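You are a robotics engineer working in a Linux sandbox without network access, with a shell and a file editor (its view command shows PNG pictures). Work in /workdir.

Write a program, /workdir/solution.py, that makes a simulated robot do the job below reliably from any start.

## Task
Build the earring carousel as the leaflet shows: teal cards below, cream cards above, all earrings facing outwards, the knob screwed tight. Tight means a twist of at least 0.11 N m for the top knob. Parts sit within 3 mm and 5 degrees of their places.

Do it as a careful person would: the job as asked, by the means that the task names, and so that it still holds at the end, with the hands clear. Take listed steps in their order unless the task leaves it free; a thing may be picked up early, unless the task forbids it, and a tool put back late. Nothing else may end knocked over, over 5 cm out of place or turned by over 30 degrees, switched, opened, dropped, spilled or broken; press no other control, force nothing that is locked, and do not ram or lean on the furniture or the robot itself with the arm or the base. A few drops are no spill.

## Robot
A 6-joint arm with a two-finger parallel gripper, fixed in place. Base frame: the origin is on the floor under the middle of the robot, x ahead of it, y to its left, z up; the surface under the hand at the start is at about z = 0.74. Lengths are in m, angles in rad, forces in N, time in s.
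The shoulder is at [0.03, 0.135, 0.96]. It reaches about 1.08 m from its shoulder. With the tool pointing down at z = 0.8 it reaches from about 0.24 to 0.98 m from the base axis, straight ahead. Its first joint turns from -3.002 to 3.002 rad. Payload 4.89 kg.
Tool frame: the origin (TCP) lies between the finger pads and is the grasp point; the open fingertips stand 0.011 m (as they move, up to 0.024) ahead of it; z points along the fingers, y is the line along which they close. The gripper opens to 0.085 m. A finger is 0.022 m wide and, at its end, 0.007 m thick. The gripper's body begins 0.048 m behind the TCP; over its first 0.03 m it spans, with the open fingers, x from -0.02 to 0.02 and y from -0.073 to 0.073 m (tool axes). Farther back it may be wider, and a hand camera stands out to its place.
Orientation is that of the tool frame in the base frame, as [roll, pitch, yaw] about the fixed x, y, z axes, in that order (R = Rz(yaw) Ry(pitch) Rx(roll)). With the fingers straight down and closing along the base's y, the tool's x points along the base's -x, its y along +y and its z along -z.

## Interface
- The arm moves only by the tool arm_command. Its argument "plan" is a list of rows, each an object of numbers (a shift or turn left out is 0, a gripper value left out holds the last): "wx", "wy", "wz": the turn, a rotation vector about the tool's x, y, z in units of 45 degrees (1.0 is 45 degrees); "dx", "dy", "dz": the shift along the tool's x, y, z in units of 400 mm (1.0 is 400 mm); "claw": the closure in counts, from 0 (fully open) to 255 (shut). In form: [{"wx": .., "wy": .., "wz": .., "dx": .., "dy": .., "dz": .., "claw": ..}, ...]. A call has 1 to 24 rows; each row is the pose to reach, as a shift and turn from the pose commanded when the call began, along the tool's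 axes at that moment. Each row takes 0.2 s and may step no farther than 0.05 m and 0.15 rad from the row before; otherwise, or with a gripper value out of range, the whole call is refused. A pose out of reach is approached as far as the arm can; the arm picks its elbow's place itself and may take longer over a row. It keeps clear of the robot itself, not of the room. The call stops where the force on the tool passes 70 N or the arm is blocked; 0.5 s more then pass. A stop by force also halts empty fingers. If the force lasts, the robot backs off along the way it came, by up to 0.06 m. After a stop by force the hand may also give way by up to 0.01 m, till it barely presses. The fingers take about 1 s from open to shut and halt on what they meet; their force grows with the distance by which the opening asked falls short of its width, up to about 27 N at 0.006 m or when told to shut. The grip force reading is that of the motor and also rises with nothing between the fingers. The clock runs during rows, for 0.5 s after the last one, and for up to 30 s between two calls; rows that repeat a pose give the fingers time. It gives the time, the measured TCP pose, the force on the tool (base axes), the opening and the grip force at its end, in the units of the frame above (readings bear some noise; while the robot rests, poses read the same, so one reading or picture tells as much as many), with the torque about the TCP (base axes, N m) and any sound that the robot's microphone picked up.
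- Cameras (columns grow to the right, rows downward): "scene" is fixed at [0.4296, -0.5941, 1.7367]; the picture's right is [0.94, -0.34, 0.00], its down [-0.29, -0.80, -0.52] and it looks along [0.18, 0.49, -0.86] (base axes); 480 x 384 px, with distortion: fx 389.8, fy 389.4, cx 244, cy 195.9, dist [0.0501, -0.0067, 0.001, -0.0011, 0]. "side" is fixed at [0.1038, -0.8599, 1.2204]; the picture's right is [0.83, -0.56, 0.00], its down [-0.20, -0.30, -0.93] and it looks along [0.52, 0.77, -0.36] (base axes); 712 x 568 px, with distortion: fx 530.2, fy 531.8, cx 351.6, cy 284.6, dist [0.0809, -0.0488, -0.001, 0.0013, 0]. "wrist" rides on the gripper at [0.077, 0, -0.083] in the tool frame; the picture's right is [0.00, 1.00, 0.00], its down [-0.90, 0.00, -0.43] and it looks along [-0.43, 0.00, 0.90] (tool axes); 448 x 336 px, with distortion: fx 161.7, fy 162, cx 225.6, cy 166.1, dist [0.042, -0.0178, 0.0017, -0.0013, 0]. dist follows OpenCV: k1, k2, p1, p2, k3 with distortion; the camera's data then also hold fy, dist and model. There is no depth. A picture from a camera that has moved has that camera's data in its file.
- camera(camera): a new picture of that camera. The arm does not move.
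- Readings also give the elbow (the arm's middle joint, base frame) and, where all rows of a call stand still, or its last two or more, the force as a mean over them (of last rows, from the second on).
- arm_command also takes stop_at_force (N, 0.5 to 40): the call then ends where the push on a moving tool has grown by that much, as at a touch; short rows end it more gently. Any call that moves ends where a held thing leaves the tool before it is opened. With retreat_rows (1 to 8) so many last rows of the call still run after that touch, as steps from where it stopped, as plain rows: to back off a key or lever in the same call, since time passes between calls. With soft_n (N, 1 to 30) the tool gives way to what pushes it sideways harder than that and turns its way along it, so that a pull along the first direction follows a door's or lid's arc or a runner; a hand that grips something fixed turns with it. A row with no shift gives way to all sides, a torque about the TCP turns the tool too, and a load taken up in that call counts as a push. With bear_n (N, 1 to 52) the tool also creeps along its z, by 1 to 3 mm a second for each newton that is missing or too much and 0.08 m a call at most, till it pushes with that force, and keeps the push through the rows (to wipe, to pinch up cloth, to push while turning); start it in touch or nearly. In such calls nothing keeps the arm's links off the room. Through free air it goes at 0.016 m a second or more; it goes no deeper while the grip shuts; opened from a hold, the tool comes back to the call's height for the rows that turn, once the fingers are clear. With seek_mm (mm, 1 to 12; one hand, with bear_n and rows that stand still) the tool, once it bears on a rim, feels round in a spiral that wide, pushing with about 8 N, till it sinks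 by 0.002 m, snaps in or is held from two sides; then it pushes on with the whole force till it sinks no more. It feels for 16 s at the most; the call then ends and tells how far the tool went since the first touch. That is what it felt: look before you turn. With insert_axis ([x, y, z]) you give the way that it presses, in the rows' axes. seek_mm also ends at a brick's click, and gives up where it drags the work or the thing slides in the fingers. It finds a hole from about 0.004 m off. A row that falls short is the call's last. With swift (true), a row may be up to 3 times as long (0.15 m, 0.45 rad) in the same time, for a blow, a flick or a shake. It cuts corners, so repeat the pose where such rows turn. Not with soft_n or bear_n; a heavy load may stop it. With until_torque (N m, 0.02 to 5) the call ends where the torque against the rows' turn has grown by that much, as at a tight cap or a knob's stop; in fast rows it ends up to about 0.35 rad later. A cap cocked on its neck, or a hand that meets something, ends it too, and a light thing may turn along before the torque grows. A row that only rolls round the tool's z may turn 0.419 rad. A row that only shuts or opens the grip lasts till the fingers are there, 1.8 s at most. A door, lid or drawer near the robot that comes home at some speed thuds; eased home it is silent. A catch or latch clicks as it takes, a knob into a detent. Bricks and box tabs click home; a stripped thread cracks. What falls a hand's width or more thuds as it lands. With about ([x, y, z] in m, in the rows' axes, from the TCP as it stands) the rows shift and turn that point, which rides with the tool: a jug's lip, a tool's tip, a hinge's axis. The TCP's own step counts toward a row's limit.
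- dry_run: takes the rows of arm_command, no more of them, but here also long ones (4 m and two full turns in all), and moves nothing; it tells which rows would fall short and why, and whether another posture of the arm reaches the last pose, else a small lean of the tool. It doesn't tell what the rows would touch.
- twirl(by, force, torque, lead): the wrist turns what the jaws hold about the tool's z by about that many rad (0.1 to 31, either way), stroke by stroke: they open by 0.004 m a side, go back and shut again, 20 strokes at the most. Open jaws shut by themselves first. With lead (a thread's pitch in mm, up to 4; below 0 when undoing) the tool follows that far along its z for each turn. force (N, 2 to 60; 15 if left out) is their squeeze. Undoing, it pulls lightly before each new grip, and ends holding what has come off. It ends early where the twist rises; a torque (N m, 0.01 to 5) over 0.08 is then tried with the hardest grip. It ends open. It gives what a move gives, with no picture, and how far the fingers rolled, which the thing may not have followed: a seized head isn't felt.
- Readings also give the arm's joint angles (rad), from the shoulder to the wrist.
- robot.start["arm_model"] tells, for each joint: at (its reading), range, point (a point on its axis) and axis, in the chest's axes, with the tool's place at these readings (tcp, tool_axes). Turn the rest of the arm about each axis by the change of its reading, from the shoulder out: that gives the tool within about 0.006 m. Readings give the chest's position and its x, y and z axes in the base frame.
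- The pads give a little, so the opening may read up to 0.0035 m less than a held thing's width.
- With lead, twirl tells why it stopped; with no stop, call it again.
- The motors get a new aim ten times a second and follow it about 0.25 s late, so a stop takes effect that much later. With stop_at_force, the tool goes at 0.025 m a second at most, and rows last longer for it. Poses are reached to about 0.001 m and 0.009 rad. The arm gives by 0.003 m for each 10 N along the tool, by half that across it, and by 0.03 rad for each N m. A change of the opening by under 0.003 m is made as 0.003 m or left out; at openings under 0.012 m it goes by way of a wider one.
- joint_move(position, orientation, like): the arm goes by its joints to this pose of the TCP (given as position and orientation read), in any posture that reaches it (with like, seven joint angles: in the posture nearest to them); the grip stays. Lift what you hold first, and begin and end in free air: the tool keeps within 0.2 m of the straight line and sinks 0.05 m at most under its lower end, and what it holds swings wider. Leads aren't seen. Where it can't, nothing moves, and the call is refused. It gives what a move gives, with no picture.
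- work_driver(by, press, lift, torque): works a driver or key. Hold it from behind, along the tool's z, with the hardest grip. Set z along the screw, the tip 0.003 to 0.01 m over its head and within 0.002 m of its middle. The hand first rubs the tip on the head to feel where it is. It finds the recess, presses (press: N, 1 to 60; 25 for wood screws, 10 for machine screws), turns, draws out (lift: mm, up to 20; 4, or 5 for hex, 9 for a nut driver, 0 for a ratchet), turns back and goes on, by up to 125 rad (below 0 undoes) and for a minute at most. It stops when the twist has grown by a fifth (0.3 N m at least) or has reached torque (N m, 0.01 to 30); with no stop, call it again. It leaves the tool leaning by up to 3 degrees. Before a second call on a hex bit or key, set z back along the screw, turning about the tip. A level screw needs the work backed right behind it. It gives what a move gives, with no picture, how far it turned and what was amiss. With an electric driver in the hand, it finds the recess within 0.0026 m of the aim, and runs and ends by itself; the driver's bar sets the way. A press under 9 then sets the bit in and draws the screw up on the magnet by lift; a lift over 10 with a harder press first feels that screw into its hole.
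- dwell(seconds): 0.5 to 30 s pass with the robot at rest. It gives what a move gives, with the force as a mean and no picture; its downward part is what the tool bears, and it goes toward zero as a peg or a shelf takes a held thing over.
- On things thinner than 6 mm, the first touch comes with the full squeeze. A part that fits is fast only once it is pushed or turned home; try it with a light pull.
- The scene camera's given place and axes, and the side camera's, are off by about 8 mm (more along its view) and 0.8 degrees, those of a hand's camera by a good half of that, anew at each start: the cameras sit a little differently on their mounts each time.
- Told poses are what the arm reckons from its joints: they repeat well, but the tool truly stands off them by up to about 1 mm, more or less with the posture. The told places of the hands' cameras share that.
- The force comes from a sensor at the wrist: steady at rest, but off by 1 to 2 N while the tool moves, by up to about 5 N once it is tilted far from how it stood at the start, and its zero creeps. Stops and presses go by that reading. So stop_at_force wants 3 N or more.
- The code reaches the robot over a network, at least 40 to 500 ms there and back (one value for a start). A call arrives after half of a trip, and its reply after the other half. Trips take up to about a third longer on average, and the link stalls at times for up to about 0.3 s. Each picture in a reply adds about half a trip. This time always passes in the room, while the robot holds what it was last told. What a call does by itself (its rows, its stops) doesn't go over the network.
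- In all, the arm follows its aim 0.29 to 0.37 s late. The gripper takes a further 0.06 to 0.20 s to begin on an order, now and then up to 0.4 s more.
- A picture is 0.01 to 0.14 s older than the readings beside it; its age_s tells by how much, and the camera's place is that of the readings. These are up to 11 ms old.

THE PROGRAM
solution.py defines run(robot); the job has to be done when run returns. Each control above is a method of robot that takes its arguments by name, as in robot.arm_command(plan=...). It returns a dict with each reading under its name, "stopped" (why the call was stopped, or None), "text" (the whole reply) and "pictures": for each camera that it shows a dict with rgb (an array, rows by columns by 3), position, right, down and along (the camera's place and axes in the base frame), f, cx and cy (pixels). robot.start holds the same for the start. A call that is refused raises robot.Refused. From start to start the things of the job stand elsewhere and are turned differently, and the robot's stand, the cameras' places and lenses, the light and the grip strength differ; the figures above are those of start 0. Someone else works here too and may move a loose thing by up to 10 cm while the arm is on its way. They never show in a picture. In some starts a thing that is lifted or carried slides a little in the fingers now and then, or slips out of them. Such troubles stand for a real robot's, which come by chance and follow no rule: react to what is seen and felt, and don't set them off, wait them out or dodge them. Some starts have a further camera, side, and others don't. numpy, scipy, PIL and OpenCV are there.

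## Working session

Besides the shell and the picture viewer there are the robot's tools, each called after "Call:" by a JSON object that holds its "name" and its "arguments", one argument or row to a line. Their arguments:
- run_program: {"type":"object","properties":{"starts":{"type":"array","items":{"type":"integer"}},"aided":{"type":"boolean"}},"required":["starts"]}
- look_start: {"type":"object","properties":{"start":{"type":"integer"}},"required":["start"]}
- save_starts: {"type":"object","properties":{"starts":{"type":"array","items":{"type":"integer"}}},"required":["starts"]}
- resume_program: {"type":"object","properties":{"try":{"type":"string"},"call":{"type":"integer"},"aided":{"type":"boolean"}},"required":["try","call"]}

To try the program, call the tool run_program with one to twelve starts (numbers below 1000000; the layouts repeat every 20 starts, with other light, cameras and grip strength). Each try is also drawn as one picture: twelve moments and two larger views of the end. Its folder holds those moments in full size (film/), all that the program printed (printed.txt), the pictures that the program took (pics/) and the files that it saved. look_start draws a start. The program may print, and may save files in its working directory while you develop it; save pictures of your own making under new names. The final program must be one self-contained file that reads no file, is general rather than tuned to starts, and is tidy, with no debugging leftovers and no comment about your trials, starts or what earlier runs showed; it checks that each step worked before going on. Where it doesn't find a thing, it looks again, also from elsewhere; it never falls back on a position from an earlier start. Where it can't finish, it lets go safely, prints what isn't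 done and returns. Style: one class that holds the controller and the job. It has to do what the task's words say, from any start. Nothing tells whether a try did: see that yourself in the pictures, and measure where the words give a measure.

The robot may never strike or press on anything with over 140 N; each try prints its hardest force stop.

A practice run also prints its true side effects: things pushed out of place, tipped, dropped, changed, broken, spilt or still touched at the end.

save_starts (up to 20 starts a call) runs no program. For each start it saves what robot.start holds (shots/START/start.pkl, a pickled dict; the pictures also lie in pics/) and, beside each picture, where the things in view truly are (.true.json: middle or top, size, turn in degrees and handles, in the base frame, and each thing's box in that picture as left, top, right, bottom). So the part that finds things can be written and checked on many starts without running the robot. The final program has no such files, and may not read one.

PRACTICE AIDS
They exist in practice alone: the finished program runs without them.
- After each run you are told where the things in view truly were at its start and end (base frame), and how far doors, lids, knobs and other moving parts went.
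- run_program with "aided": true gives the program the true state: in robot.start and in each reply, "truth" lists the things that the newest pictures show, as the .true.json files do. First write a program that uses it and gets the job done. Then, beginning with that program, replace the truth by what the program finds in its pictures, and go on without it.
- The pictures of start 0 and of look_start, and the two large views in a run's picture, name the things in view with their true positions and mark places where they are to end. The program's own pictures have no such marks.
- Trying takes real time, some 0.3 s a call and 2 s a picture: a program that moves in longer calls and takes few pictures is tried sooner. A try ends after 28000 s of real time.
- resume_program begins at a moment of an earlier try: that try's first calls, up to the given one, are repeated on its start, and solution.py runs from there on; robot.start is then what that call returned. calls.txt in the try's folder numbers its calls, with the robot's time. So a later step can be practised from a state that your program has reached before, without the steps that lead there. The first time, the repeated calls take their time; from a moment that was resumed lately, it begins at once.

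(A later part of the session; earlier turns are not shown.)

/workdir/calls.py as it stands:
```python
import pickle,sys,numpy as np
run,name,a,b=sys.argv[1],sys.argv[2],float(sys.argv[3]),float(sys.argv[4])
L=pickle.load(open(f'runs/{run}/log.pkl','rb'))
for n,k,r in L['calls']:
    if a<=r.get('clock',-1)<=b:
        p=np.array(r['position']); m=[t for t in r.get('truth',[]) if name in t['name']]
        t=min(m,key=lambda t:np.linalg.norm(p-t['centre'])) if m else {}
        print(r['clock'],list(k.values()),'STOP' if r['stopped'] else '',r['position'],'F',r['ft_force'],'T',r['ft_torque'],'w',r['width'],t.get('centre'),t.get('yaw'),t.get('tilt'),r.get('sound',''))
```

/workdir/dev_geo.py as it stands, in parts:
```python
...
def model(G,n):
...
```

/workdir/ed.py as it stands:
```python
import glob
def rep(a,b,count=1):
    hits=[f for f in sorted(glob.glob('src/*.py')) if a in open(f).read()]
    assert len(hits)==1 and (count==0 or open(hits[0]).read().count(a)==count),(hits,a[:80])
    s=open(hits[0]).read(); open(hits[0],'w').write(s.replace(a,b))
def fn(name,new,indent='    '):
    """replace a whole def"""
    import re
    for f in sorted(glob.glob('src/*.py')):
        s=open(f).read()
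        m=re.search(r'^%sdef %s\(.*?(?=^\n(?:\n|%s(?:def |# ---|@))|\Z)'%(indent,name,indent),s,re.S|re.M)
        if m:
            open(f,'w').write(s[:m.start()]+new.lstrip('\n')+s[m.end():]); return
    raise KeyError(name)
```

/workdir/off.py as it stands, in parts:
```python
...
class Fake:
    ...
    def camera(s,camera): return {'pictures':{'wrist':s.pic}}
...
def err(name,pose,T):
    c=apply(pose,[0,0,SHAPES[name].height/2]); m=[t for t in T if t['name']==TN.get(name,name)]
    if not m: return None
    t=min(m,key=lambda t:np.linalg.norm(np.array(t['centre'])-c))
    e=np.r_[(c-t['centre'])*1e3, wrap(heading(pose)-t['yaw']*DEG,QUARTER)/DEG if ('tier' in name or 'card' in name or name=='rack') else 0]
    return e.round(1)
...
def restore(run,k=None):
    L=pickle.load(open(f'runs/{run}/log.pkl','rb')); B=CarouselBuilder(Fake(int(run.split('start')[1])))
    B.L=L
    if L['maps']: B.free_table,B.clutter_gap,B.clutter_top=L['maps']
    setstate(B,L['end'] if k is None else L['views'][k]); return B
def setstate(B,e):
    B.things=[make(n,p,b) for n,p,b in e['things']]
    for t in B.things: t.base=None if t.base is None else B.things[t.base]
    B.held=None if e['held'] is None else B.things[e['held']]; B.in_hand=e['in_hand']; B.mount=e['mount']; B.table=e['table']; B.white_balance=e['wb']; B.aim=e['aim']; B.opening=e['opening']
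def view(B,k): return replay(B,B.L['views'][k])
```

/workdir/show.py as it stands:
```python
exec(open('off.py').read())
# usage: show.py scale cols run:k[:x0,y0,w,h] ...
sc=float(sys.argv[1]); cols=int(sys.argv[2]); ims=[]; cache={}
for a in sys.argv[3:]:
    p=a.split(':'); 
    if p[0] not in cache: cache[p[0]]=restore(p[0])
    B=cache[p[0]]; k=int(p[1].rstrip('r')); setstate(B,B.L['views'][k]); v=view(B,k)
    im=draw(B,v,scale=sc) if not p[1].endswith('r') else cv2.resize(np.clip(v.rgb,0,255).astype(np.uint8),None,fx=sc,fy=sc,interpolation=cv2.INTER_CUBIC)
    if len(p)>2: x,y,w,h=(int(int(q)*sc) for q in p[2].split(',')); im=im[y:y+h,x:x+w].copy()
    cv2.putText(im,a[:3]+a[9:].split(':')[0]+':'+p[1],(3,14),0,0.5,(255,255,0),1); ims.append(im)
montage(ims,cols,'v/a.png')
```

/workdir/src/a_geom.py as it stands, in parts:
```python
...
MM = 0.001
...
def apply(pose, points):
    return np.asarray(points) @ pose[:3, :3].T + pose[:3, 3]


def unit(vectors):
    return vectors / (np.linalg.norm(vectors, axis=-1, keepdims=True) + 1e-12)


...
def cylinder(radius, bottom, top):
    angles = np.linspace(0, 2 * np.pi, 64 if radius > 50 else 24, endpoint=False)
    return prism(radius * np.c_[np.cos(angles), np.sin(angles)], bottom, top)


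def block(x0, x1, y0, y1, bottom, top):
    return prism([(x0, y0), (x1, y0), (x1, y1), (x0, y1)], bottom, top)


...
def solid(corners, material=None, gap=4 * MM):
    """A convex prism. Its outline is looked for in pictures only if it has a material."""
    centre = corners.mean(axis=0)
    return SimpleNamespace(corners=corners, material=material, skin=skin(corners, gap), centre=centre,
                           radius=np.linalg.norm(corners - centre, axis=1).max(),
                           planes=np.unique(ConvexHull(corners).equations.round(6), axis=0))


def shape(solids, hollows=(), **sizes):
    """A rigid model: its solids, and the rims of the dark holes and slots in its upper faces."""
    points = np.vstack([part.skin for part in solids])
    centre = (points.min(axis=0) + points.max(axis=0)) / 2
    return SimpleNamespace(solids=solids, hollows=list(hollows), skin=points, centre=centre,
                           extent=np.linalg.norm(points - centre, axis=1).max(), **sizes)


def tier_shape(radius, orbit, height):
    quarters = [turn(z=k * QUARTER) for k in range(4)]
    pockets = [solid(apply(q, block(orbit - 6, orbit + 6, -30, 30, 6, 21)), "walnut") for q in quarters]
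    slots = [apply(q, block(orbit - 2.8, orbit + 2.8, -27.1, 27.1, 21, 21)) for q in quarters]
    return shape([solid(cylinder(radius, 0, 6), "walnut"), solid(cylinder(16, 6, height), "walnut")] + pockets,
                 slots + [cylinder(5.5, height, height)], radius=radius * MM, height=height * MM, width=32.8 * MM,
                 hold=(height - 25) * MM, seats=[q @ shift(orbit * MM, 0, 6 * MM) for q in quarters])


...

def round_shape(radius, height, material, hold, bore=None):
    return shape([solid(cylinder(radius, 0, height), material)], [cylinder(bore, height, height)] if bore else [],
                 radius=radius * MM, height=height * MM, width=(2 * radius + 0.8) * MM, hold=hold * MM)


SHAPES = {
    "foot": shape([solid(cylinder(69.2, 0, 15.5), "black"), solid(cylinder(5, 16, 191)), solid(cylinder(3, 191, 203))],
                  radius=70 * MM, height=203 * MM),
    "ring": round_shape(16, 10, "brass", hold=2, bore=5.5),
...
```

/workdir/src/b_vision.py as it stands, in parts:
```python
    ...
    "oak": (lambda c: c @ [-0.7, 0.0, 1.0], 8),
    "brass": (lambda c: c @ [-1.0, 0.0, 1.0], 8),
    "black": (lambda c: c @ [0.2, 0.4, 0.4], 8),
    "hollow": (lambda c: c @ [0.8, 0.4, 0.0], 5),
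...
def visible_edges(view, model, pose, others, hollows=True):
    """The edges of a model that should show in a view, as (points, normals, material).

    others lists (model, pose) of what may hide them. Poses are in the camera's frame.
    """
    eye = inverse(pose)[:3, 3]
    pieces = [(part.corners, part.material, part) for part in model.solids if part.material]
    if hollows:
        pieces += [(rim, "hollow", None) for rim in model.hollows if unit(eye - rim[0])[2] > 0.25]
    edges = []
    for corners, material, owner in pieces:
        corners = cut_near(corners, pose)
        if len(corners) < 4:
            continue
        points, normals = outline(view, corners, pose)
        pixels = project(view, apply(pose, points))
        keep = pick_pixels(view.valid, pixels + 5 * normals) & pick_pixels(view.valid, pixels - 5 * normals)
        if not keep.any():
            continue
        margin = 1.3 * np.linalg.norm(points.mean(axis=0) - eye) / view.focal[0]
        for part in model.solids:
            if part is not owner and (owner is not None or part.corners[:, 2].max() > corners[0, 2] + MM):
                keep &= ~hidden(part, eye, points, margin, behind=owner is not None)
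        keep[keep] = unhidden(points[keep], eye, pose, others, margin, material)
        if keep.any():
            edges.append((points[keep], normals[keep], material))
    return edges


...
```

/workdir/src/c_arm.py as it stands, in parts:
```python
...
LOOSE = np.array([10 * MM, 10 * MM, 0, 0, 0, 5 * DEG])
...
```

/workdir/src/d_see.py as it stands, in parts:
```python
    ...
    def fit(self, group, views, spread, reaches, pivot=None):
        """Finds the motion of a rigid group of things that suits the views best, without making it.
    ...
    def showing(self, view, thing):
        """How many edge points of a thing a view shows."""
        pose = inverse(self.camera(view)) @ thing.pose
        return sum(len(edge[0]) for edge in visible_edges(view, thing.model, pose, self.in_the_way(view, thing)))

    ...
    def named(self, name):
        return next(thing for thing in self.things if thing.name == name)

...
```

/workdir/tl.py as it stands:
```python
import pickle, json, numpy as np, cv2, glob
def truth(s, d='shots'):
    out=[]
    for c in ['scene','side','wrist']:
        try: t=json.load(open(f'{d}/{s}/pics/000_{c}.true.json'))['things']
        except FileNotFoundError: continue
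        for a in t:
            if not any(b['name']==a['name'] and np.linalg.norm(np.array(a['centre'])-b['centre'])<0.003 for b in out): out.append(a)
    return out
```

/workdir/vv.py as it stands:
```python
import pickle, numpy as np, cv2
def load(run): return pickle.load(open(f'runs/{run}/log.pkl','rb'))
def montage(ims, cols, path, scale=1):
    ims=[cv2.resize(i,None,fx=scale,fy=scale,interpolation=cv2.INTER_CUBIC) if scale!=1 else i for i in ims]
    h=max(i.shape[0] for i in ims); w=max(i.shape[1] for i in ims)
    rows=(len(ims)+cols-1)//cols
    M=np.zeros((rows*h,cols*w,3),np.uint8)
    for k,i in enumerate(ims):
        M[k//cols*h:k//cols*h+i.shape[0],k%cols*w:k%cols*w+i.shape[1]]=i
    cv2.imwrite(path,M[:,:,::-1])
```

```bash
cd /workdir && cat runs/012_start1/log.txt | cut -c1-200 | sed -n '22,200p'
```

```text
[27 88s]     large tier err [-0.2 -0.6  0.5] yaw -0.2 tilt 0
[27 88s]     foot err [-0.3  0.1 -0. ] yaw 0.0 tilt 0
[27 88s]     rack err [-56.4 466.6   1. ] yaw 0.0 tilt 0
[27 88s]     rack err [-0.2 -0.5  1. ] yaw 0.0 tilt 0
[27 88s]     spacer err [-0.5 -0.3  1. ] yaw 0.0 tilt 0
[27 88s]     ring err [-0.2 -0.6  0.5] yaw 0.0 tilt 0
[27 88s]     knob err [-0.3 -1.6  0.5] yaw 0.0 tilt 0
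[27 88s] PICK ring tilt 40 gyaw -67.5 roll 1.6 span 0.51 gaps [20. 20. 20. 20. 20. 20.]
[29 95s]   measure ring v [13] True 48/63 move [ 0.6  0.3  0.   0.   0.  -0.4] err [ 0.3 -0.3  0.5] yaw 0.0 tilt 0
[31 98s]   measure ring v [13, 14] True 102/127 move [-0.1 -0.4 -0.6  0.   0.  -1.6] err [ 0.3 -0.7 -0.1] yaw 0.0 tilt 0
[35 105s]   picked w 0.0331 err [ 0.4 -0.8  0.2] yaw 0.0 tilt 0
[35 105s]   ENTER roll 1.2 gaps [10.3 14.8 20.  20.  20.  20. ] held err [ 0.4 -0.8  0.2] yaw 0.0 tilt 0
[37 110s]   hold CHANGED 8 ring v 15 22/39 move [ 0.1 -0.1  0.3 -0.   1.2  0.1] err [ 0.3 -0.1  0.6] yaw 0.0 tilt 0
[37 110s]   measure foot v [15] True 84/84 move [ 0.6  1.1  0.   0.   0.  -0. ] err [ 0.3  1.2 -0. ] yaw 0.0 tilt 0
[39 115s]   entered [0. 0.] h 167.8 F [-0.8, -2.3, 1.3]
[40 123s]   let go at -0.3 F [1.2, -0.4, 3.5]
[44 129s]   measure foot v [16] True 147/158 move [-0.5 -0.8  0.   0.   0.   0.5] err [-0.2  0.4 -0. ] yaw 0.0 tilt 0
[46 133s]   measure foot v [17] True 155/167 move [0.5 0.  0.  0.  0.  0.3] err [ 0.3  0.4 -0. ] yaw 0.0 tilt 0
[48 138s]   measure foot v [18] True 155/167 move [-0.6 -0.2  0.   0.   0.   1.3] err [-0.3  0.2 -0. ] yaw 0.0 tilt 0
[48 138s] PRINT The ring could not be seen in its place.
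[48 138s]   seated ring 14/31 move [0.  0.1 0.2 0.  0.  0. ] err [-0.3 -0.8  0.5] yaw 0.0 tilt 0
[48 138s] PICK large tier tilt 48 gyaw -90.0 roll 1.3 span 0.35 gaps [20. 20. 20. 20. 20. 20.]
[50 142s]   measure large tier v [19] True 241/250 move [0.2 0.3 0.  0.  0.  0. ] err [-0.2 -0.2  0.5] yaw -0.2 tilt 0
[52 145s]   measure large tier v [19, 20] True 621/669 move [0.1 0.1 0.1 0.  0.  0. ] err [-0.1 -0.1  0.6] yaw -0.1 tilt 0
[56 153s]   picked w 0.0331 err [0.2 0.  0.6] yaw -0.0 tilt 0
[56 153s]   ENTER roll 1.1 gaps [20. 20. 20. 20. 20. 20.] held err [0.2 0.  0.6] yaw -0.0 tilt 0
[58 157s]   hold CHANGED 128 large tier v 21 189/225 move [ 0.3  0.1 -0.1 -0.   0.5 -0.2] err [-0.1 -0.1  1. ] yaw -0.0 tilt 0
[58 157s]   measure foot v [21] True 72/72 move [ 0.7  0.6  0.   0.   0.  -0. ] err [ 0.3  0.8 -0. ] yaw 0.0 tilt 0
[60 162s]   entered [0. 0.] h 157.8 F [0.1, 1.7, 0.2]
[61 169s]   let go at 0.1 F [-0.4, 1.9, 3.3]
[65 178s]   measure foot v [22] True 237/237 move [-0.3 -0.6  0.   0.   0.  -0.1] err [ 0.1  0.2 -0. ] yaw 0.0 tilt 0
[65 178s]   measure large tier v [22] True 237/237 move [ 0. -0.  0.  0.  0. -0.] err [ 0.1 -0.8  0.5] yaw -0.1 tilt 0
[65 178s]   seated large tier 238/238 move [ 0.  -0.   0.4  0.   0.  -0. ] err [ 0.1 -0.8  0.5] yaw -0.1 tilt 0
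[67 183s]   measure rack v [23] True 61/61 move [0.4 0.2 0.  0.  0.  0. ] err [-0.6 -0.7  1. ] yaw 0.0 tilt 0
[67 183s]   measure teal card v [23] True 45/45 move [ 0.1  0.1 -0.3 -0.   0.9 -0.1] err [ 0.8 -0.8  0.2] yaw -0.1 tilt 1
[67 183s] PICK teal card tilt 40 gyaw 90.0 roll 0.9 span 0.64 gaps [20.  18.1 20.  20.  20.  12. ]
[70 191s]   measure rack v [24] True 64/64 move [-0.5 -0.3  0.   0.   0.  -0. ] err [-0.1 -0.4  1. ] yaw 0.0 tilt 0
[74 198s]   picked w 0.0022 err [ 0.9 -0.7 -0.3] yaw -0.1 tilt 1
[74 198s]   ENTER roll 2.8 gaps [20. 14. 20. 20. 20. 20.] held err [ 0.9 -0.7 -0.3] yaw -0.1 tilt 1
[76 203s]   measure large tier v [25] True 296/359 move [ 0.4 -0.3  0.   0.   0.   0.3] err [ 0.4 -1.1  0.5] yaw 0.2 tilt 0
[78 206s]   entered [-0.  0.] h 6.4 F [-1.6, 2.8, -0.9]
[79 208s]   let go at 0.5 F [-1.2, 2.5, -1.0]
[83 216s]   measure foot v [26] False 101/185 move [-0.5  1.   0.   0.   0.  -0.1] err [ 0.1  0.2 -0. ] yaw 0.0 tilt 0
[83 216s]   seated teal card 39/39 move [ 0.2  0.1 -0.4 -0.   2.3 -0. ] err [ 0.3 -3.1  0.5] yaw 0.2 tilt 3
[85 221s]   measure rack v [27] True 68/68 move [ 0.8 -0.1  0.   0.   0.   0. ] err [-0.9 -0.3  1. ] yaw 0.0 tilt 0
[85 221s]   measure teal card v [27] True 45/45 move [ 0.1  0.3 -0.2 -0.1  0.4 -0.1] err [ 0.9 -0.6  0.3] yaw -0.2 tilt 1
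[85 221s] PICK teal card tilt 40 gyaw 90.0 roll 1.0 span 0.61 gaps [20. 19. 20. 20. 20. 20.]
[87 226s]   measure rack v [28] True 78/78 move [-0.5 -0.1  0.   0.   0.  -0.1] err [-0.4 -0.3  1. ] yaw 0.0 tilt 0
[91 233s]   picked w 0.0022 err [ 1.5 -0.6  0.5] yaw -0.2 tilt 0
[91 233s]   ENTER roll -2.5 gaps [20.  14.4 20.  20.  20.  20. ] held err [ 1.5 -0.6  0.5] yaw -0.2 tilt 0
[94 241s]   measure large tier v [29] True 287/338 move [-0.2  0.   0.   0.   0.  -0.1] err [ 0.2 -0.1  0.5] yaw 0.0 tilt 0
[96 245s]   entered [0. 0.] h 6.6 F [-0.1, -0.9, -2.7]
[97 246s]   let go at 0.2 F [0.2, -1.0, -2.9]
[102 260s]   measure foot v [30] True 118/163 move [ 0.3  0.2  0.   0.   0.  -0.3] err [ 0.4  0.4 -0. ] yaw 0.0 tilt 0
[102 260s]   seated teal card 38/41 move [ 0.  -0.4 -0.1  0.2  0.5  0. ] err [-1.5 -0.1  0.5] yaw -0.2 tilt 1
[105 268s]   measure rack v [31] True 49/49 move [ 0.3 -0.1  0.   0.   0.   0. ] err [-0.7 -0.3  1. ] yaw 0.0 tilt 0
[105 268s]   measure teal card v [31] True 45/45 move [ 0.1  0.3 -0.2  0.   0.7 -0.1] err [ 0.9 -0.7  0.2] yaw 0.1 tilt 1
[105 268s] PICK teal card tilt 40 gyaw -90.0 roll -1.9 span 0.52 gaps [20.  17.7 20.  20.  20.  20. ]
[107 273s]   measure rack v [32] True 54/54 move [-0.4  1.1  0.   0.   0.  -0.1] err [-0.3 -1.4  1. ] yaw 0.0 tilt 0
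[111 280s]   picked w 0.0022 err [ 1.8 -1.8 -0.3] yaw -0.0 tilt 1
[111 280s]   ENTER roll -2.7 gaps [20.  14.1 20.  20.  20.  20. ] held err [ 1.8 -1.8 -0.3] yaw -0.0 tilt 1
[114 287s]   measure large tier v [33] True 222/269 move [-0.2 -0.3  0.   0.   0.   0.2] err [ 0.3 -0.2  0.5] yaw -0.0 tilt 0
[116 291s]   entered [0. 0.] h 6.3 F [-0.1, -1.1, -2.5]
[117 292s]   let go at 0.0 F [0.6, -0.6, -3.1]
[121 300s]   measure foot v [34] True 116/152 move [-0.  -0.1  0.   0.   0.  -0.1] err [ 0.4  0.4 -0. ] yaw 0.0 tilt 0
[121 300s]   seated teal card 39/39 move [ 0.1 -0.7 -0.3  0.1  1.6 -0.1] err [ 2.3 -1.2  0.5] yaw -0.1 tilt 3
[123 305s]   measure rack v [35] True 65/65 move [ 0.1 -0.9  0.   0.   0.  -0.1] err [-0.3 -0.5  1. ] yaw 0.0 tilt 0
[123 305s]   measure teal card v [35] True 45/45 move [ 0.1  0.2 -0.3  0.   0.8 -0.1] err [ 1.3 -0.7  0.2] yaw 0.0 tilt 1
[123 305s] PICK teal card tilt 40 gyaw 90.0 roll 1.5 span 0.52 gaps [20.  17.9 20.  20.  20.  20. ]
[125 310s]   measure rack v [36] True 60/60 move [-0.5 -0.4  0.   0.   0.   0.1] err [ 0.2 -0.1  1. ] yaw 0.0 tilt 0
[129 317s]   picked w 0.0022 err [1.5 0.3 0.2] yaw 0.1 tilt 1
[129 317s]   ENTER roll -0.9 gaps [20.  14.2 20.  20.  20.  20. ] held err [1.5 0.3 0.2] yaw 0.1 tilt 1
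[131 322s]   measure large tier v [37] True 164/207 move [-0.5  0.3  0.   0.   0.   0. ] err [-0.2 -0.   0.5] yaw -0.1 tilt 0
[133 326s]   entered [ 0. -0.] h 7.0 F [1.7, -0.4, -0.2]
[134 327s]   let go at 0.7 F [1.1, -0.6, -0.8]
[138 335s]   measure foot v [38] True 82/131 move [ 0.6 -0.2  0.   0.   0.  -0.2] err [ 1.   0.1 -0. ] yaw 0.0 tilt 0
[138 335s]   seated teal card 38/41 move [ 0.   0.  -0.1 -0.   0.3 -0.1] err [0.1 1.7 0.5] yaw -0.3 tilt 2
[138 335s] PICK spacer tilt 40 gyaw 67.5 roll -1.4 span 0.36 gaps [20. 20. 20. 20. 20. 20.]
[140 341s]   measure spacer v [39] True 74/74 move [0.  0.1 0.  0.  0.  0.7] err [-0.5 -0.2  1. ] yaw 0.0 tilt 0
[142 343s]   measure spacer v [39, 40] True 158/158 move [ 0.4  0.3 -0.5  0.   0.   1.4] err [-0.1  0.1  0.5] yaw 0.0 tilt 0
[146 351s]   picked w 0.0212 err [-0.5 -0.6 -0.2] yaw 0.0 tilt 0
[146 351s]   ENTER roll -1.9 gaps [15.7 16.8 20.  20.  20.  20. ] held err [-0.5 -0.6 -0.2] yaw 0.0 tilt 0
[148 356s]   hold kept 33 spacer v 41 42/50 move [ 0.1 -0.1 -0.1 -0.  -4.2  0.1] err [-0.4 -0.8  0.2] yaw 0.0 tilt 0
[148 356s]   measure foot v [41] True 59/67 move [-0.9 -0.4  0.   0.   0.   0.1] err [ 0.1 -0.3 -0. ] yaw 0.0 tilt 0
[150 361s]   entered [ 0. -0.] h 118.2 F [0.5, -1.4, -2.4]
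[151 366s]   let go at -0.4 F [0.3, -0.9, 1.1]
[155 372s]   measure foot v [42] True 133/138 move [-0.1  0.4  0.   0.   0.  -0. ] err [ 0.   0.1 -0. ] yaw 0.0 tilt 0
[155 372s]   seated spacer 15/18 move [ 0.1 -0.1 -0.5  0.   0.   0. ] err [ 0.  -0.9 -0. ] yaw 0.0 tilt 0
[155 372s] PICK small tier tilt 0 gyaw 22.5 roll -1.4 span 0.56 gaps [20. 20. 20. 20. 20. 20.]
[157 375s]   measure small tier v [43] True 161/161 move [-0.3 -0.1  0.   0.   0.   0.1] err [-0.3 -0.6  0.5] yaw -0.4 tilt 0
[159 378s]   measure small tier v [43, 44] True 407/415 move [ 0.1  0.1  0.2  0.   0.  -0.1] err [-0.2 -0.5  0.7] yaw -0.5 tilt 0
[163 386s]   picked w 0.031 err [-0.4 -0.4  0.9] yaw -0.5 tilt 0
[163 386s]   ENTER roll -1.1 gaps [20. 20. 20. 20. 20. 20.] held err [-0.4 -0.4  0.9] yaw -0.5 tilt 0
[165 389s]   hold kept 201 small tier v 45 200/220 move [-0.  -0.2 -0.  -0.  -0.4 -0.1] err [-0.1 -0.2  1. ] yaw -0.2 tilt 0
[165 389s]   measure foot v [45] True 50/50 move [ 0.5 -0.1  0.   0.   0.  -0. ] err [ 0.5 -0.  -0. ] yaw 0.0 tilt 0
[167 395s]   entered [ 0. -0.] h 62.0 F [-0.2, 1.1, -0.6]
[168 398s]   let go at 0.3 F [-1.3, 1.2, 3.3]
[172 405s]   measure foot v [46] True 208/225 move [-0.1 -0.2  0.   0.   0.   0.1] err [ 0.4 -0.2 -0. ] yaw 0.0 tilt 0
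[172 405s]   measure small tier v [46] True 208/225 move [-0. -0.  0.  0.  0.  0.] err [ 0.4 -0.2  0.5] yaw -0.2 tilt 0
[172 405s]   seated small tier 211/228 move [ 0.1  0.1  1.   0.   0.  -0. ] err [ 0.4 -0.2  0.5] yaw -0.2 tilt 0
[172 405s] PICK knob tilt 0 gyaw 22.5 roll -1.4 span 0.72 gaps [20. 20. 20. 20. 20. 20.]
[174 409s]   measure knob v [47] False 12/26 move [1.5 1.7 0.  0.  0.  0.1] err [-0.3 -1.6  0.5] yaw 0.0 tilt 0
[174 409s] PRINT Setback at the knob: the knob is not where it was.
[177 414s]   spot knob 0.68 err [-0.3 -0.8  0.5] yaw 0.0 tilt 0
[177 414s] PICK knob tilt 0 gyaw 22.5 roll -1.4 span 0.72 gaps [20. 20. 20. 20. 20. 20.]
[179 416s]   measure knob v [49] False 12/26 move [1.7 0.6 0.  0.  0.  0.1] err [-0.3 -0.8  0.5] yaw 0.0 tilt 0
[179 416s] PRINT Setback at the knob: the knob is not where it was.
[182 420s]   spot knob 0.69 err [-0.3 -1.   0.5] yaw 0.0 tilt 0
[182 420s] PICK knob tilt 0 gyaw 22.5 roll -1.4 span 0.72 gaps [20. 20. 20. 20. 20. 20.]
[184 423s]   measure knob v [51] False 12/26 move [1.7 1.2 0.  0.  0.  0.1] err [-0.3 -1.   0.5] yaw 0.0 tilt 0
[184 423s] PRINT Setback at the knob: the knob is not where it was.
[187 428s]   spot knob 0.67 err [-0.3 -1.2  0.5] yaw 0.0 tilt 0
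[187 428s] PICK knob tilt 0 gyaw 22.5 roll -1.4 span 0.72 gaps [20. 20. 20. 20. 20. 20.]
[189 430s]   measure knob v [53] False 12/26 move [1.8 1.5 0.  0.  0.  0. ] err [-0.3 -1.2  0.5] yaw 0.0 tilt 0
[189 430s] PRINT Setback at the knob: the knob is not where it was.
[192 435s]   spot knob 0.67 err [-1.  -0.7  0.5] yaw 0.0 tilt 0
[192 435s] PICK knob tilt 0 gyaw 22.5 roll -1.4 span 0.72 gaps [20. 20. 20. 20. 20. 20.]
[194 438s]   measure knob v [55] False 13/26 move [2.1 0.7 0.  0.  0.  0. ] err [-1.  -0.7  0.5] yaw 0.0 tilt 0
[194 438s] PRINT Setback at the knob: the knob is not where it was.
[195 439s] PRINT Not done: the knob, cream card 1, cream card 2, cream card 3, cream card 4
[195 439s] real 685 cpu 62 pics 56
```

```bash
cd /workdir && python3 calls.py 012_start0 "large tier" 147 172; python3 calls.py 012_start0 "foot" 147 172 | cut -c1-20,95-; cat runs/012_start0/printed.txt | tail -5; python3 show.py 1.5 2 012_start0:21 012_start0:22 012_start0:23 012_start0:24r
```

```text
151.1 []  [0.4684, 0.1603, 0.918] F [-0.2, 0.0, 0.7] T [0.07, -0.02, 0.02] w 0.0504 [0.469, 0.152, 0.76] -132.0 0 
153.5 []  [0.4685, 0.1598, 0.8182] F [-0.1, 0.1, 1.4] T [0.12, 0.01, 0.01] w 0.0504 [0.469, 0.152, 0.76] -132.0 0 
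155.0 []  [0.4694, 0.1596, 0.8108] F [-0.6, 0.5, 0.7] T [0.02, -0.05, 0.07] w 0.0504 [0.469, 0.152, 0.76] -132.0 0 
157.1 [6]  [0.4697, 0.1597, 0.7785] F [-0.9, 0.1, 1.0] T [0.12, -0.08, 0.1] w 0.0504 [0.469, 0.152, 0.76] -132.0 0 
159.1 []  [0.4696, 0.1598, 0.7784] F [-0.7, 0.2, 0.9] T [0.07, -0.04, 0.07] w 0.0331 [0.47, 0.152, 0.76] -132.0 0 
160.8 []  [0.4688, 0.1594, 0.8186] F [-0.4, 0.1, -0.8] T [0.0, -0.02, 0.03] w 0.0331 [0.47, 0.152, 0.78] -131.0 0 
164.8 []  [0.5374, -0.05, 0.9927] F [-0.9, 4.7, 1.7] T [0.13, 0.01, 0.04] w 0.0331 [0.538, -0.057, 0.955] -134.0 8 
167.4 [] STOP [0.5417, 0.0169, 1.0378] F [-0.3, -0.2, 0.6] T [0.06, -0.05, 0.05] w 0.0 [0.497, 0.074, 0.763] 103.0 167 
170.8 []  [0.5412, 0.1501, 0.9742] F [-0.4, 0.1, 0.2] T [0.0, -0.04, 0.05] w 0.0851 [0.501, 0.073, 0.76] 103.0 180 
151.1 []  [0.4684, 0.06, 0.842] 79.0 0 
153.5 []  [0.4685, 0.06, 0.842] 79.0 0 
155.0 []  [0.4694, 00.06, 0.842] 79.0 0 
157.1 [6]  [0.4697, 0.06, 0.842] 79.0 0 
159.1 []  [0.4696, 00.06, 0.842] 79.0 0 
160.8 []  [0.4688, 00.06, 0.842] 79.0 0 
164.8 []  [0.5374, -102, 0.86] 78.0 22 
167.4 [] STOP [0.541 -0.059, 0.842] 79.0 0 
170.8 []  [0.5412, 0.059, 0.842] 79.0 0 
Setback at the large tier: the large tier is nowhere to be seen.
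Setback at the large tier: the large tier is nowhere to be seen.
Setback at the large tier: the large tier is nowhere to be seen.
Setback at the large tier: the large tier is nowhere to be seen.
Not done: the large tier, teal card 1, teal card 2, teal card 3, teal card 4, the spacer, the small tier, the knob, cream card 1, cream card 2, cream card 3, cream card 4
```

View /workdir/v/a.png

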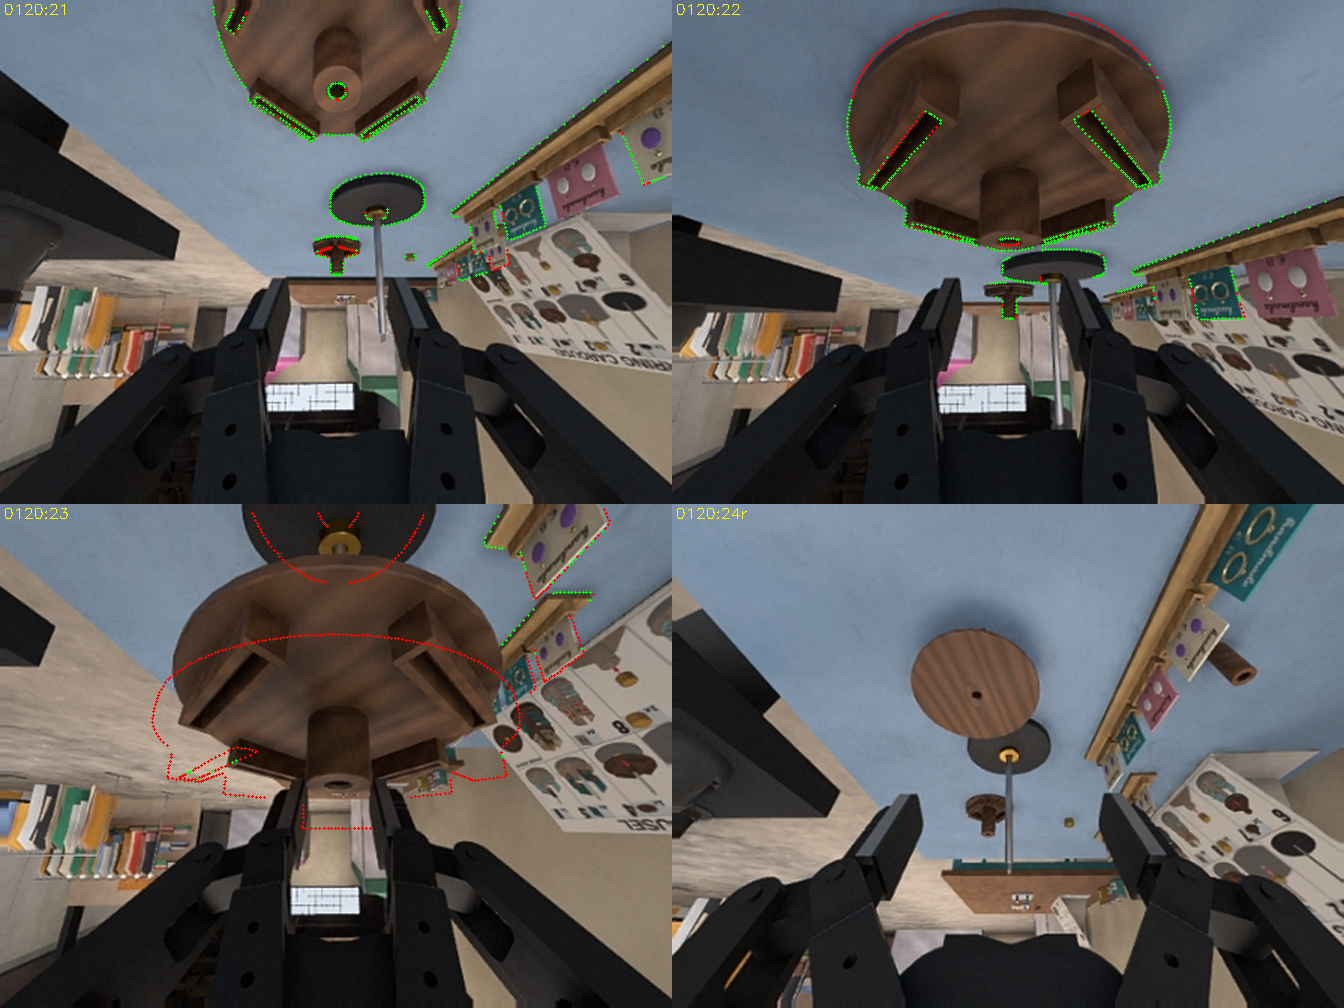

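```bash
cd /workdir && python3 show.py 6 3 012_start1:47:185,60,80,70 012_start1:47r:185,60,80,70 012_start1:48:185,100,80,70 012_start1:48r:185,100,80,70 012_start1:16:185,100,80,70 012_start1:17:185,100,80,70; cp v/a.png v/b.png; python3 show.py 1.5 2 012_start1:47 012_start1:48 012_start1:46 012_start1:17
```

```text
(no output)
```

View /workdir/v/a.png

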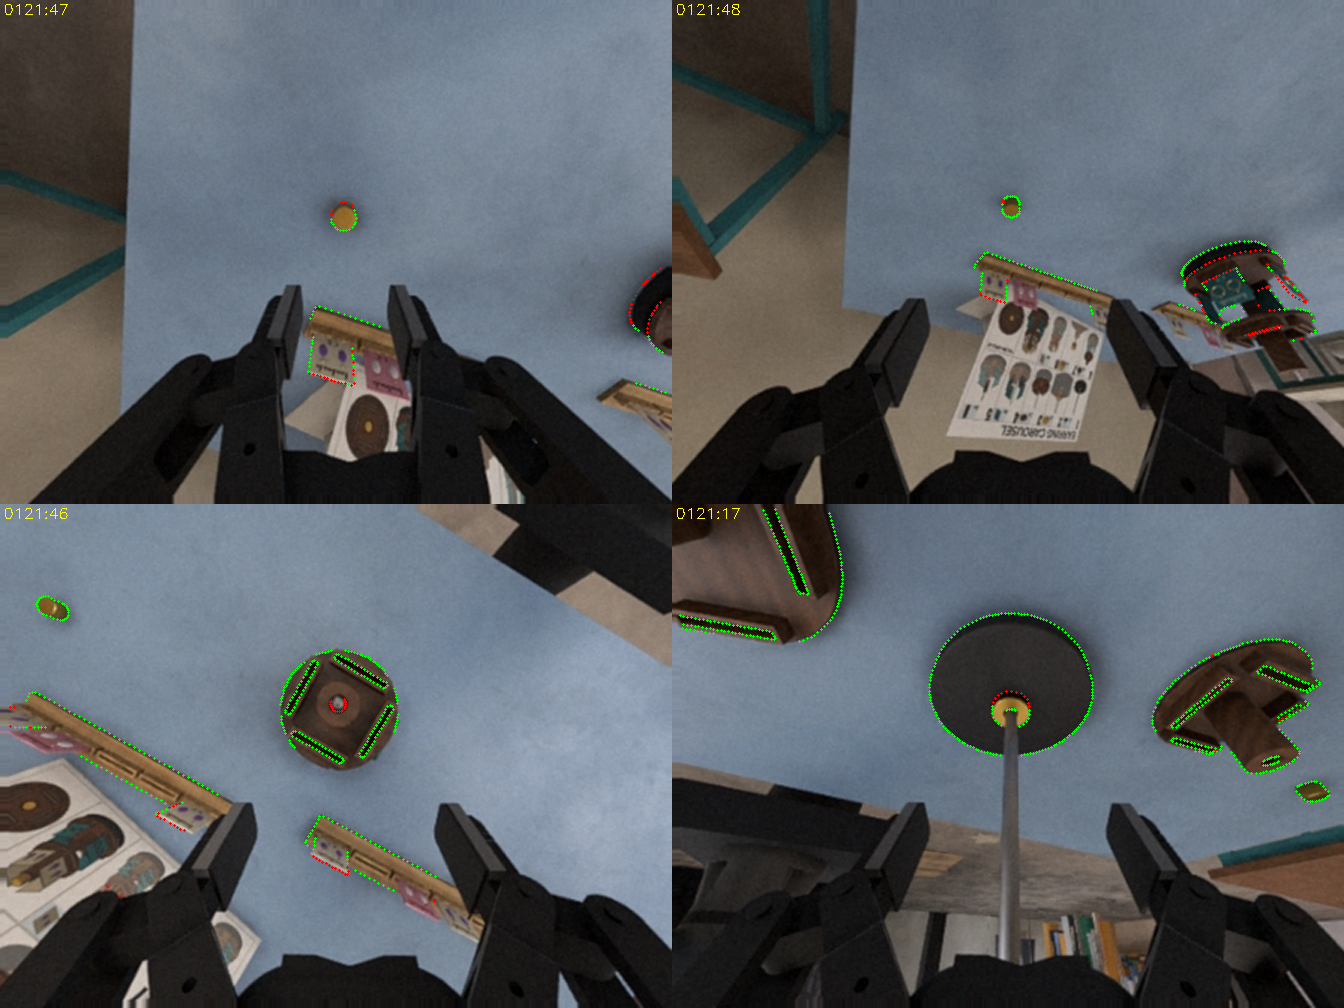

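```bash
cd /workdir && python3 show.py 8 4 012_start1:47r:209,125,40,40 012_start1:48r:206,118,40,40 012_start1:17r:206,118,40,40 012_start1:46r:15,50,40,40 012_start1:13r:205,50,40,40 012_start1:14r:195,100,60,40 012_start0:20r:205,120,40,40 012_start0:23r:205,10,40,40
```

```text
(no output)
```

View /workdir/v/a.png

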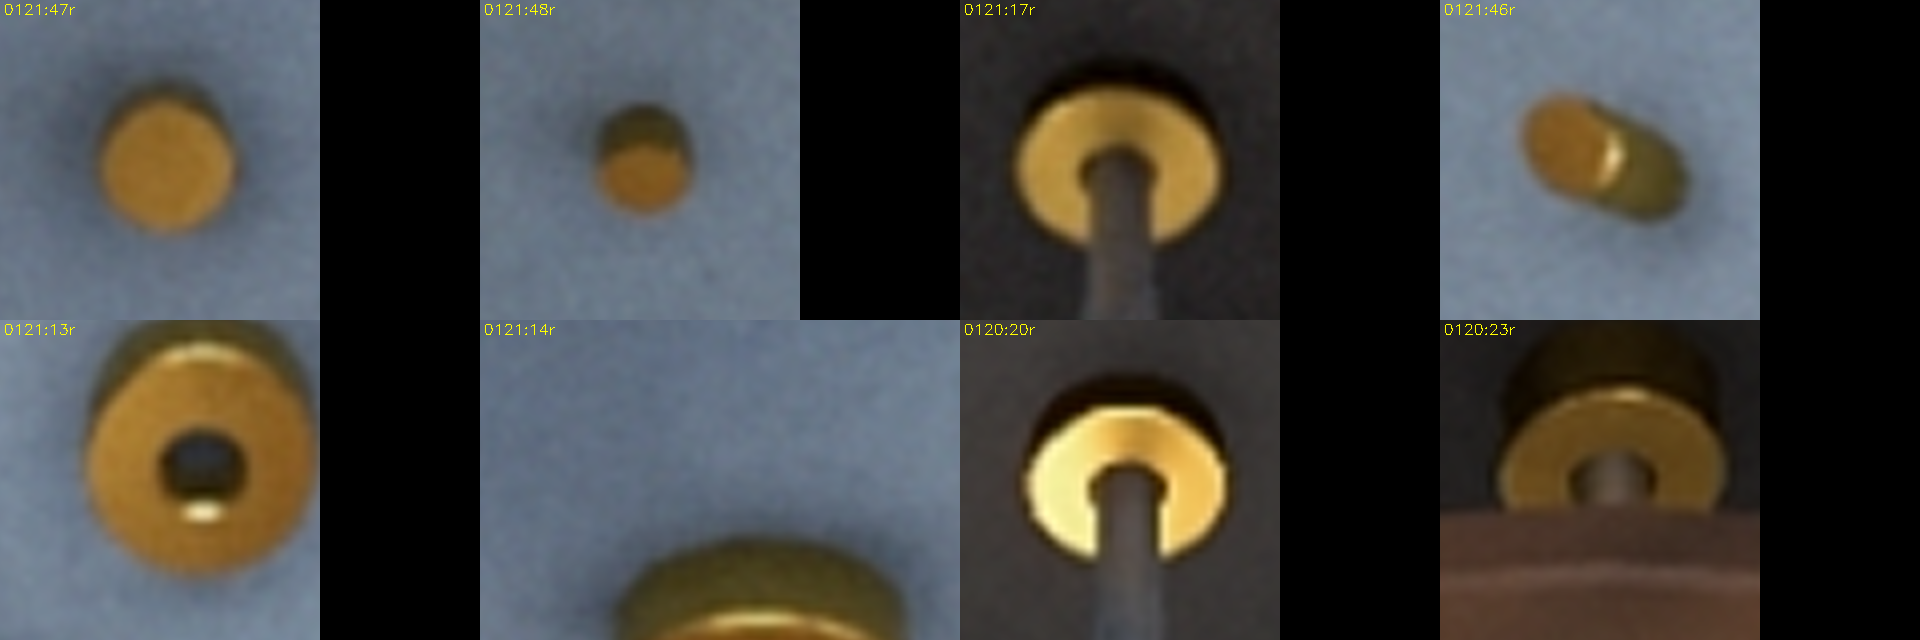

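```bash
cd /workdir && cat > e5.py <<'EOF'
from ed import *
rep('''def shape(solids, hollows=(), **sizes):
    """A rigid model: its solids, and the rims of the dark holes and slots in its upper faces."""''','''def shape(solids, rims=(), **sizes):
    """A rigid model: its solids, and as (corners, kind) the rims of holes, slots and bright patches on their tops."""''')
rep("hollows=list(hollows), skin","rims=list(rims), skin")
rep('''    slots = [apply(q, block(orbit - 2.8, orbit + 2.8, -27.1, 27.1, 21, 21)) for q in quarters]
''','''    holes = [apply(q, block(orbit - 2.8, orbit + 2.8, -27.1, 27.1, 21, 21)) for q in quarters]
    holes.append(cylinder(5.5, height, height))
''')
rep("slots + [cylinder(5.5, height, height)], radius=radius * MM, height=height * MM, width=32.8 * MM,\n                 hold=","[(hole, \"hollow\") for hole in holes], radius=radius * MM, height=height * MM, width=32.8 * MM,\n                 hold=")
fn('round_shape','''
def round_shape(radius, height, material, hold, bore=None):
    rims = [(cylinder(bore, height, height), "hollow")] if bore else []
    if material == "brass":
        rims.append((cylinder(radius - 0.3, height, height), "brass top"))
    return shape([solid(cylinder(radius, 0, height), material)], rims,
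                 radius=radius * MM, height=height * MM, width=(2 * radius + 0.8) * MM, hold=hold * MM)
''','')
rep('''    "brass": (lambda c: c @ [-1.0, 0.0, 1.0], 8),
''','''    "brass": (lambda c: c @ [-0.3, 0.0, 1.0], 6),
    "brass top": (lambda c: c @ [-1.0, 0.0, 0.5], 6),
''')
rep('''    if hollows:
        pieces += [(rim, "hollow", None) for rim in model.hollows if unit(eye - rim[0])[2] > 0.25]
''','''    pieces += [(rim, kind, None) for rim, kind in model.rims
               if unit(eye - rim[0])[2] > 0.25 and (hollows or kind != "hollow")]
''')
EOF
python3 e5.py && cat > t3.py <<'EOF'
exec(open('off.py').read())
for run in sys.argv[1:]:
    B=restore(run); V=B.L['views']
    for k,e in enumerate(V):
        if e['tag'] not in('pick','hover_over','look_at'): continue
        setstate(B,e); v=view(B,k)
        for name in 'ring','knob':
            try: t=B.named(name)
            except StopIteration: continue
            d=np.linalg.norm(B.camera(v)[:3,3]-t.pose[:3,3])
            if d>0.3 or B.showing(v,t)<15: continue
            m,c,x=B.fit([t],[v],LOOSE,(6,3,2,2)); print(run,k,e['tag'],name,'held' if B.held is t else '',round(d,2),c,x,err(name,m@t.pose,e['truth']))
EOF
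python3 t3.py 012_start1 012_start0 011_start0 011_start1 | awk 'NR<60' | cut -c1-100
```

```text
012_start1 13 pick ring  0.21 90 96 [ 0.1 -0.   0.5  0. ]
012_start1 14 pick ring  0.14 85 102 [-0.4  0.8  0.5  0. ]
012_start1 15 hover_over ring held 0.12 25 38 [ 0.2 -2.2  0.3  0. ]
012_start1 16 look_at ring  0.22 32 47 [-0.4 -0.2  0.5  0. ]
012_start1 17 look_at ring  0.22 33 51 [-0.1 -0.2  0.5  0. ]
012_start1 18 look_at ring  0.22 37 53 [-0.7 -0.2  0.5  0. ]
012_start1 21 hover_over ring  0.26 14 28 [ 0.2 -0.8  0.5  0. ]
012_start1 47 pick knob  0.26 49 50 [-0.4 -0.5  0.5  0. ]
012_start1 49 pick knob  0.26 49 50 [ 0.  -0.9  0.5  0. ]
012_start1 51 pick knob  0.26 50 50 [-0.  -0.5  0.5  0. ]
012_start1 53 pick knob  0.26 49 50 [-0.2 -0.3  0.5  0. ]
012_start1 55 pick knob  0.26 50 50 [-0.3 -0.6  0.5  0. ]
012_start0 16 look_at knob  0.25 52 52 [ 0.2  0.1 -0.3  0. ]
012_start0 17 pick ring  0.22 99 99 [ 0.2  0.8 -0.3  0. ]
012_start0 18 pick ring  0.14 86 103 [ 0.2  0.7 -0.3  0. ]
012_start0 19 hover_over ring held 0.12 28 106 [0.1 6.5 2.8 0. ]
012_start0 20 look_at ring  0.22 27 44 [ 0.2 -0.6 -0.3  0. ]
012_start0 23 hover_over ring  0.27 0 24 [ -1.6  12.4 -24.3   0. ]
011_start0 16 look_at knob  0.25 51 52 [ 0.  -0.4  0.1  0. ]
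011_start0 17 pick ring  0.14 100 103 [-0.5  0.1  0.1  0. ]
011_start0 18 hover_over ring held 0.12 69 97 [0.1 0.3 0.2 0. ]
011_start1 13 pick ring  0.14 82 102 [0.3 0.1 0.4 0. ]
011_start1 14 hover_over ring held 0.12 24 40 [ 0.2 -0.5  0.8  0. ]
011_start1 15 look_at ring  0.22 28 44 [-0.4 -0.4  0.4  0. ]
011_start1 17 hover_over ring  0.26 14 28 [-0.3 -0.9  0.4  0. ]
011_start1 22 look_at knob  0.3 31 37 [-0.9 -0.3  0.4  0. ]
011_start1 25 look_at knob  0.3 32 38 [-0.6 -0.3  0.4  0. ]
011_start1 28 look_at knob  0.3 32 38 [-0.2 -0.3  0.4  0. ]
011_start1 31 look_at knob  0.3 30 34 [-0.9 -0.6  0.4  0. ]
```

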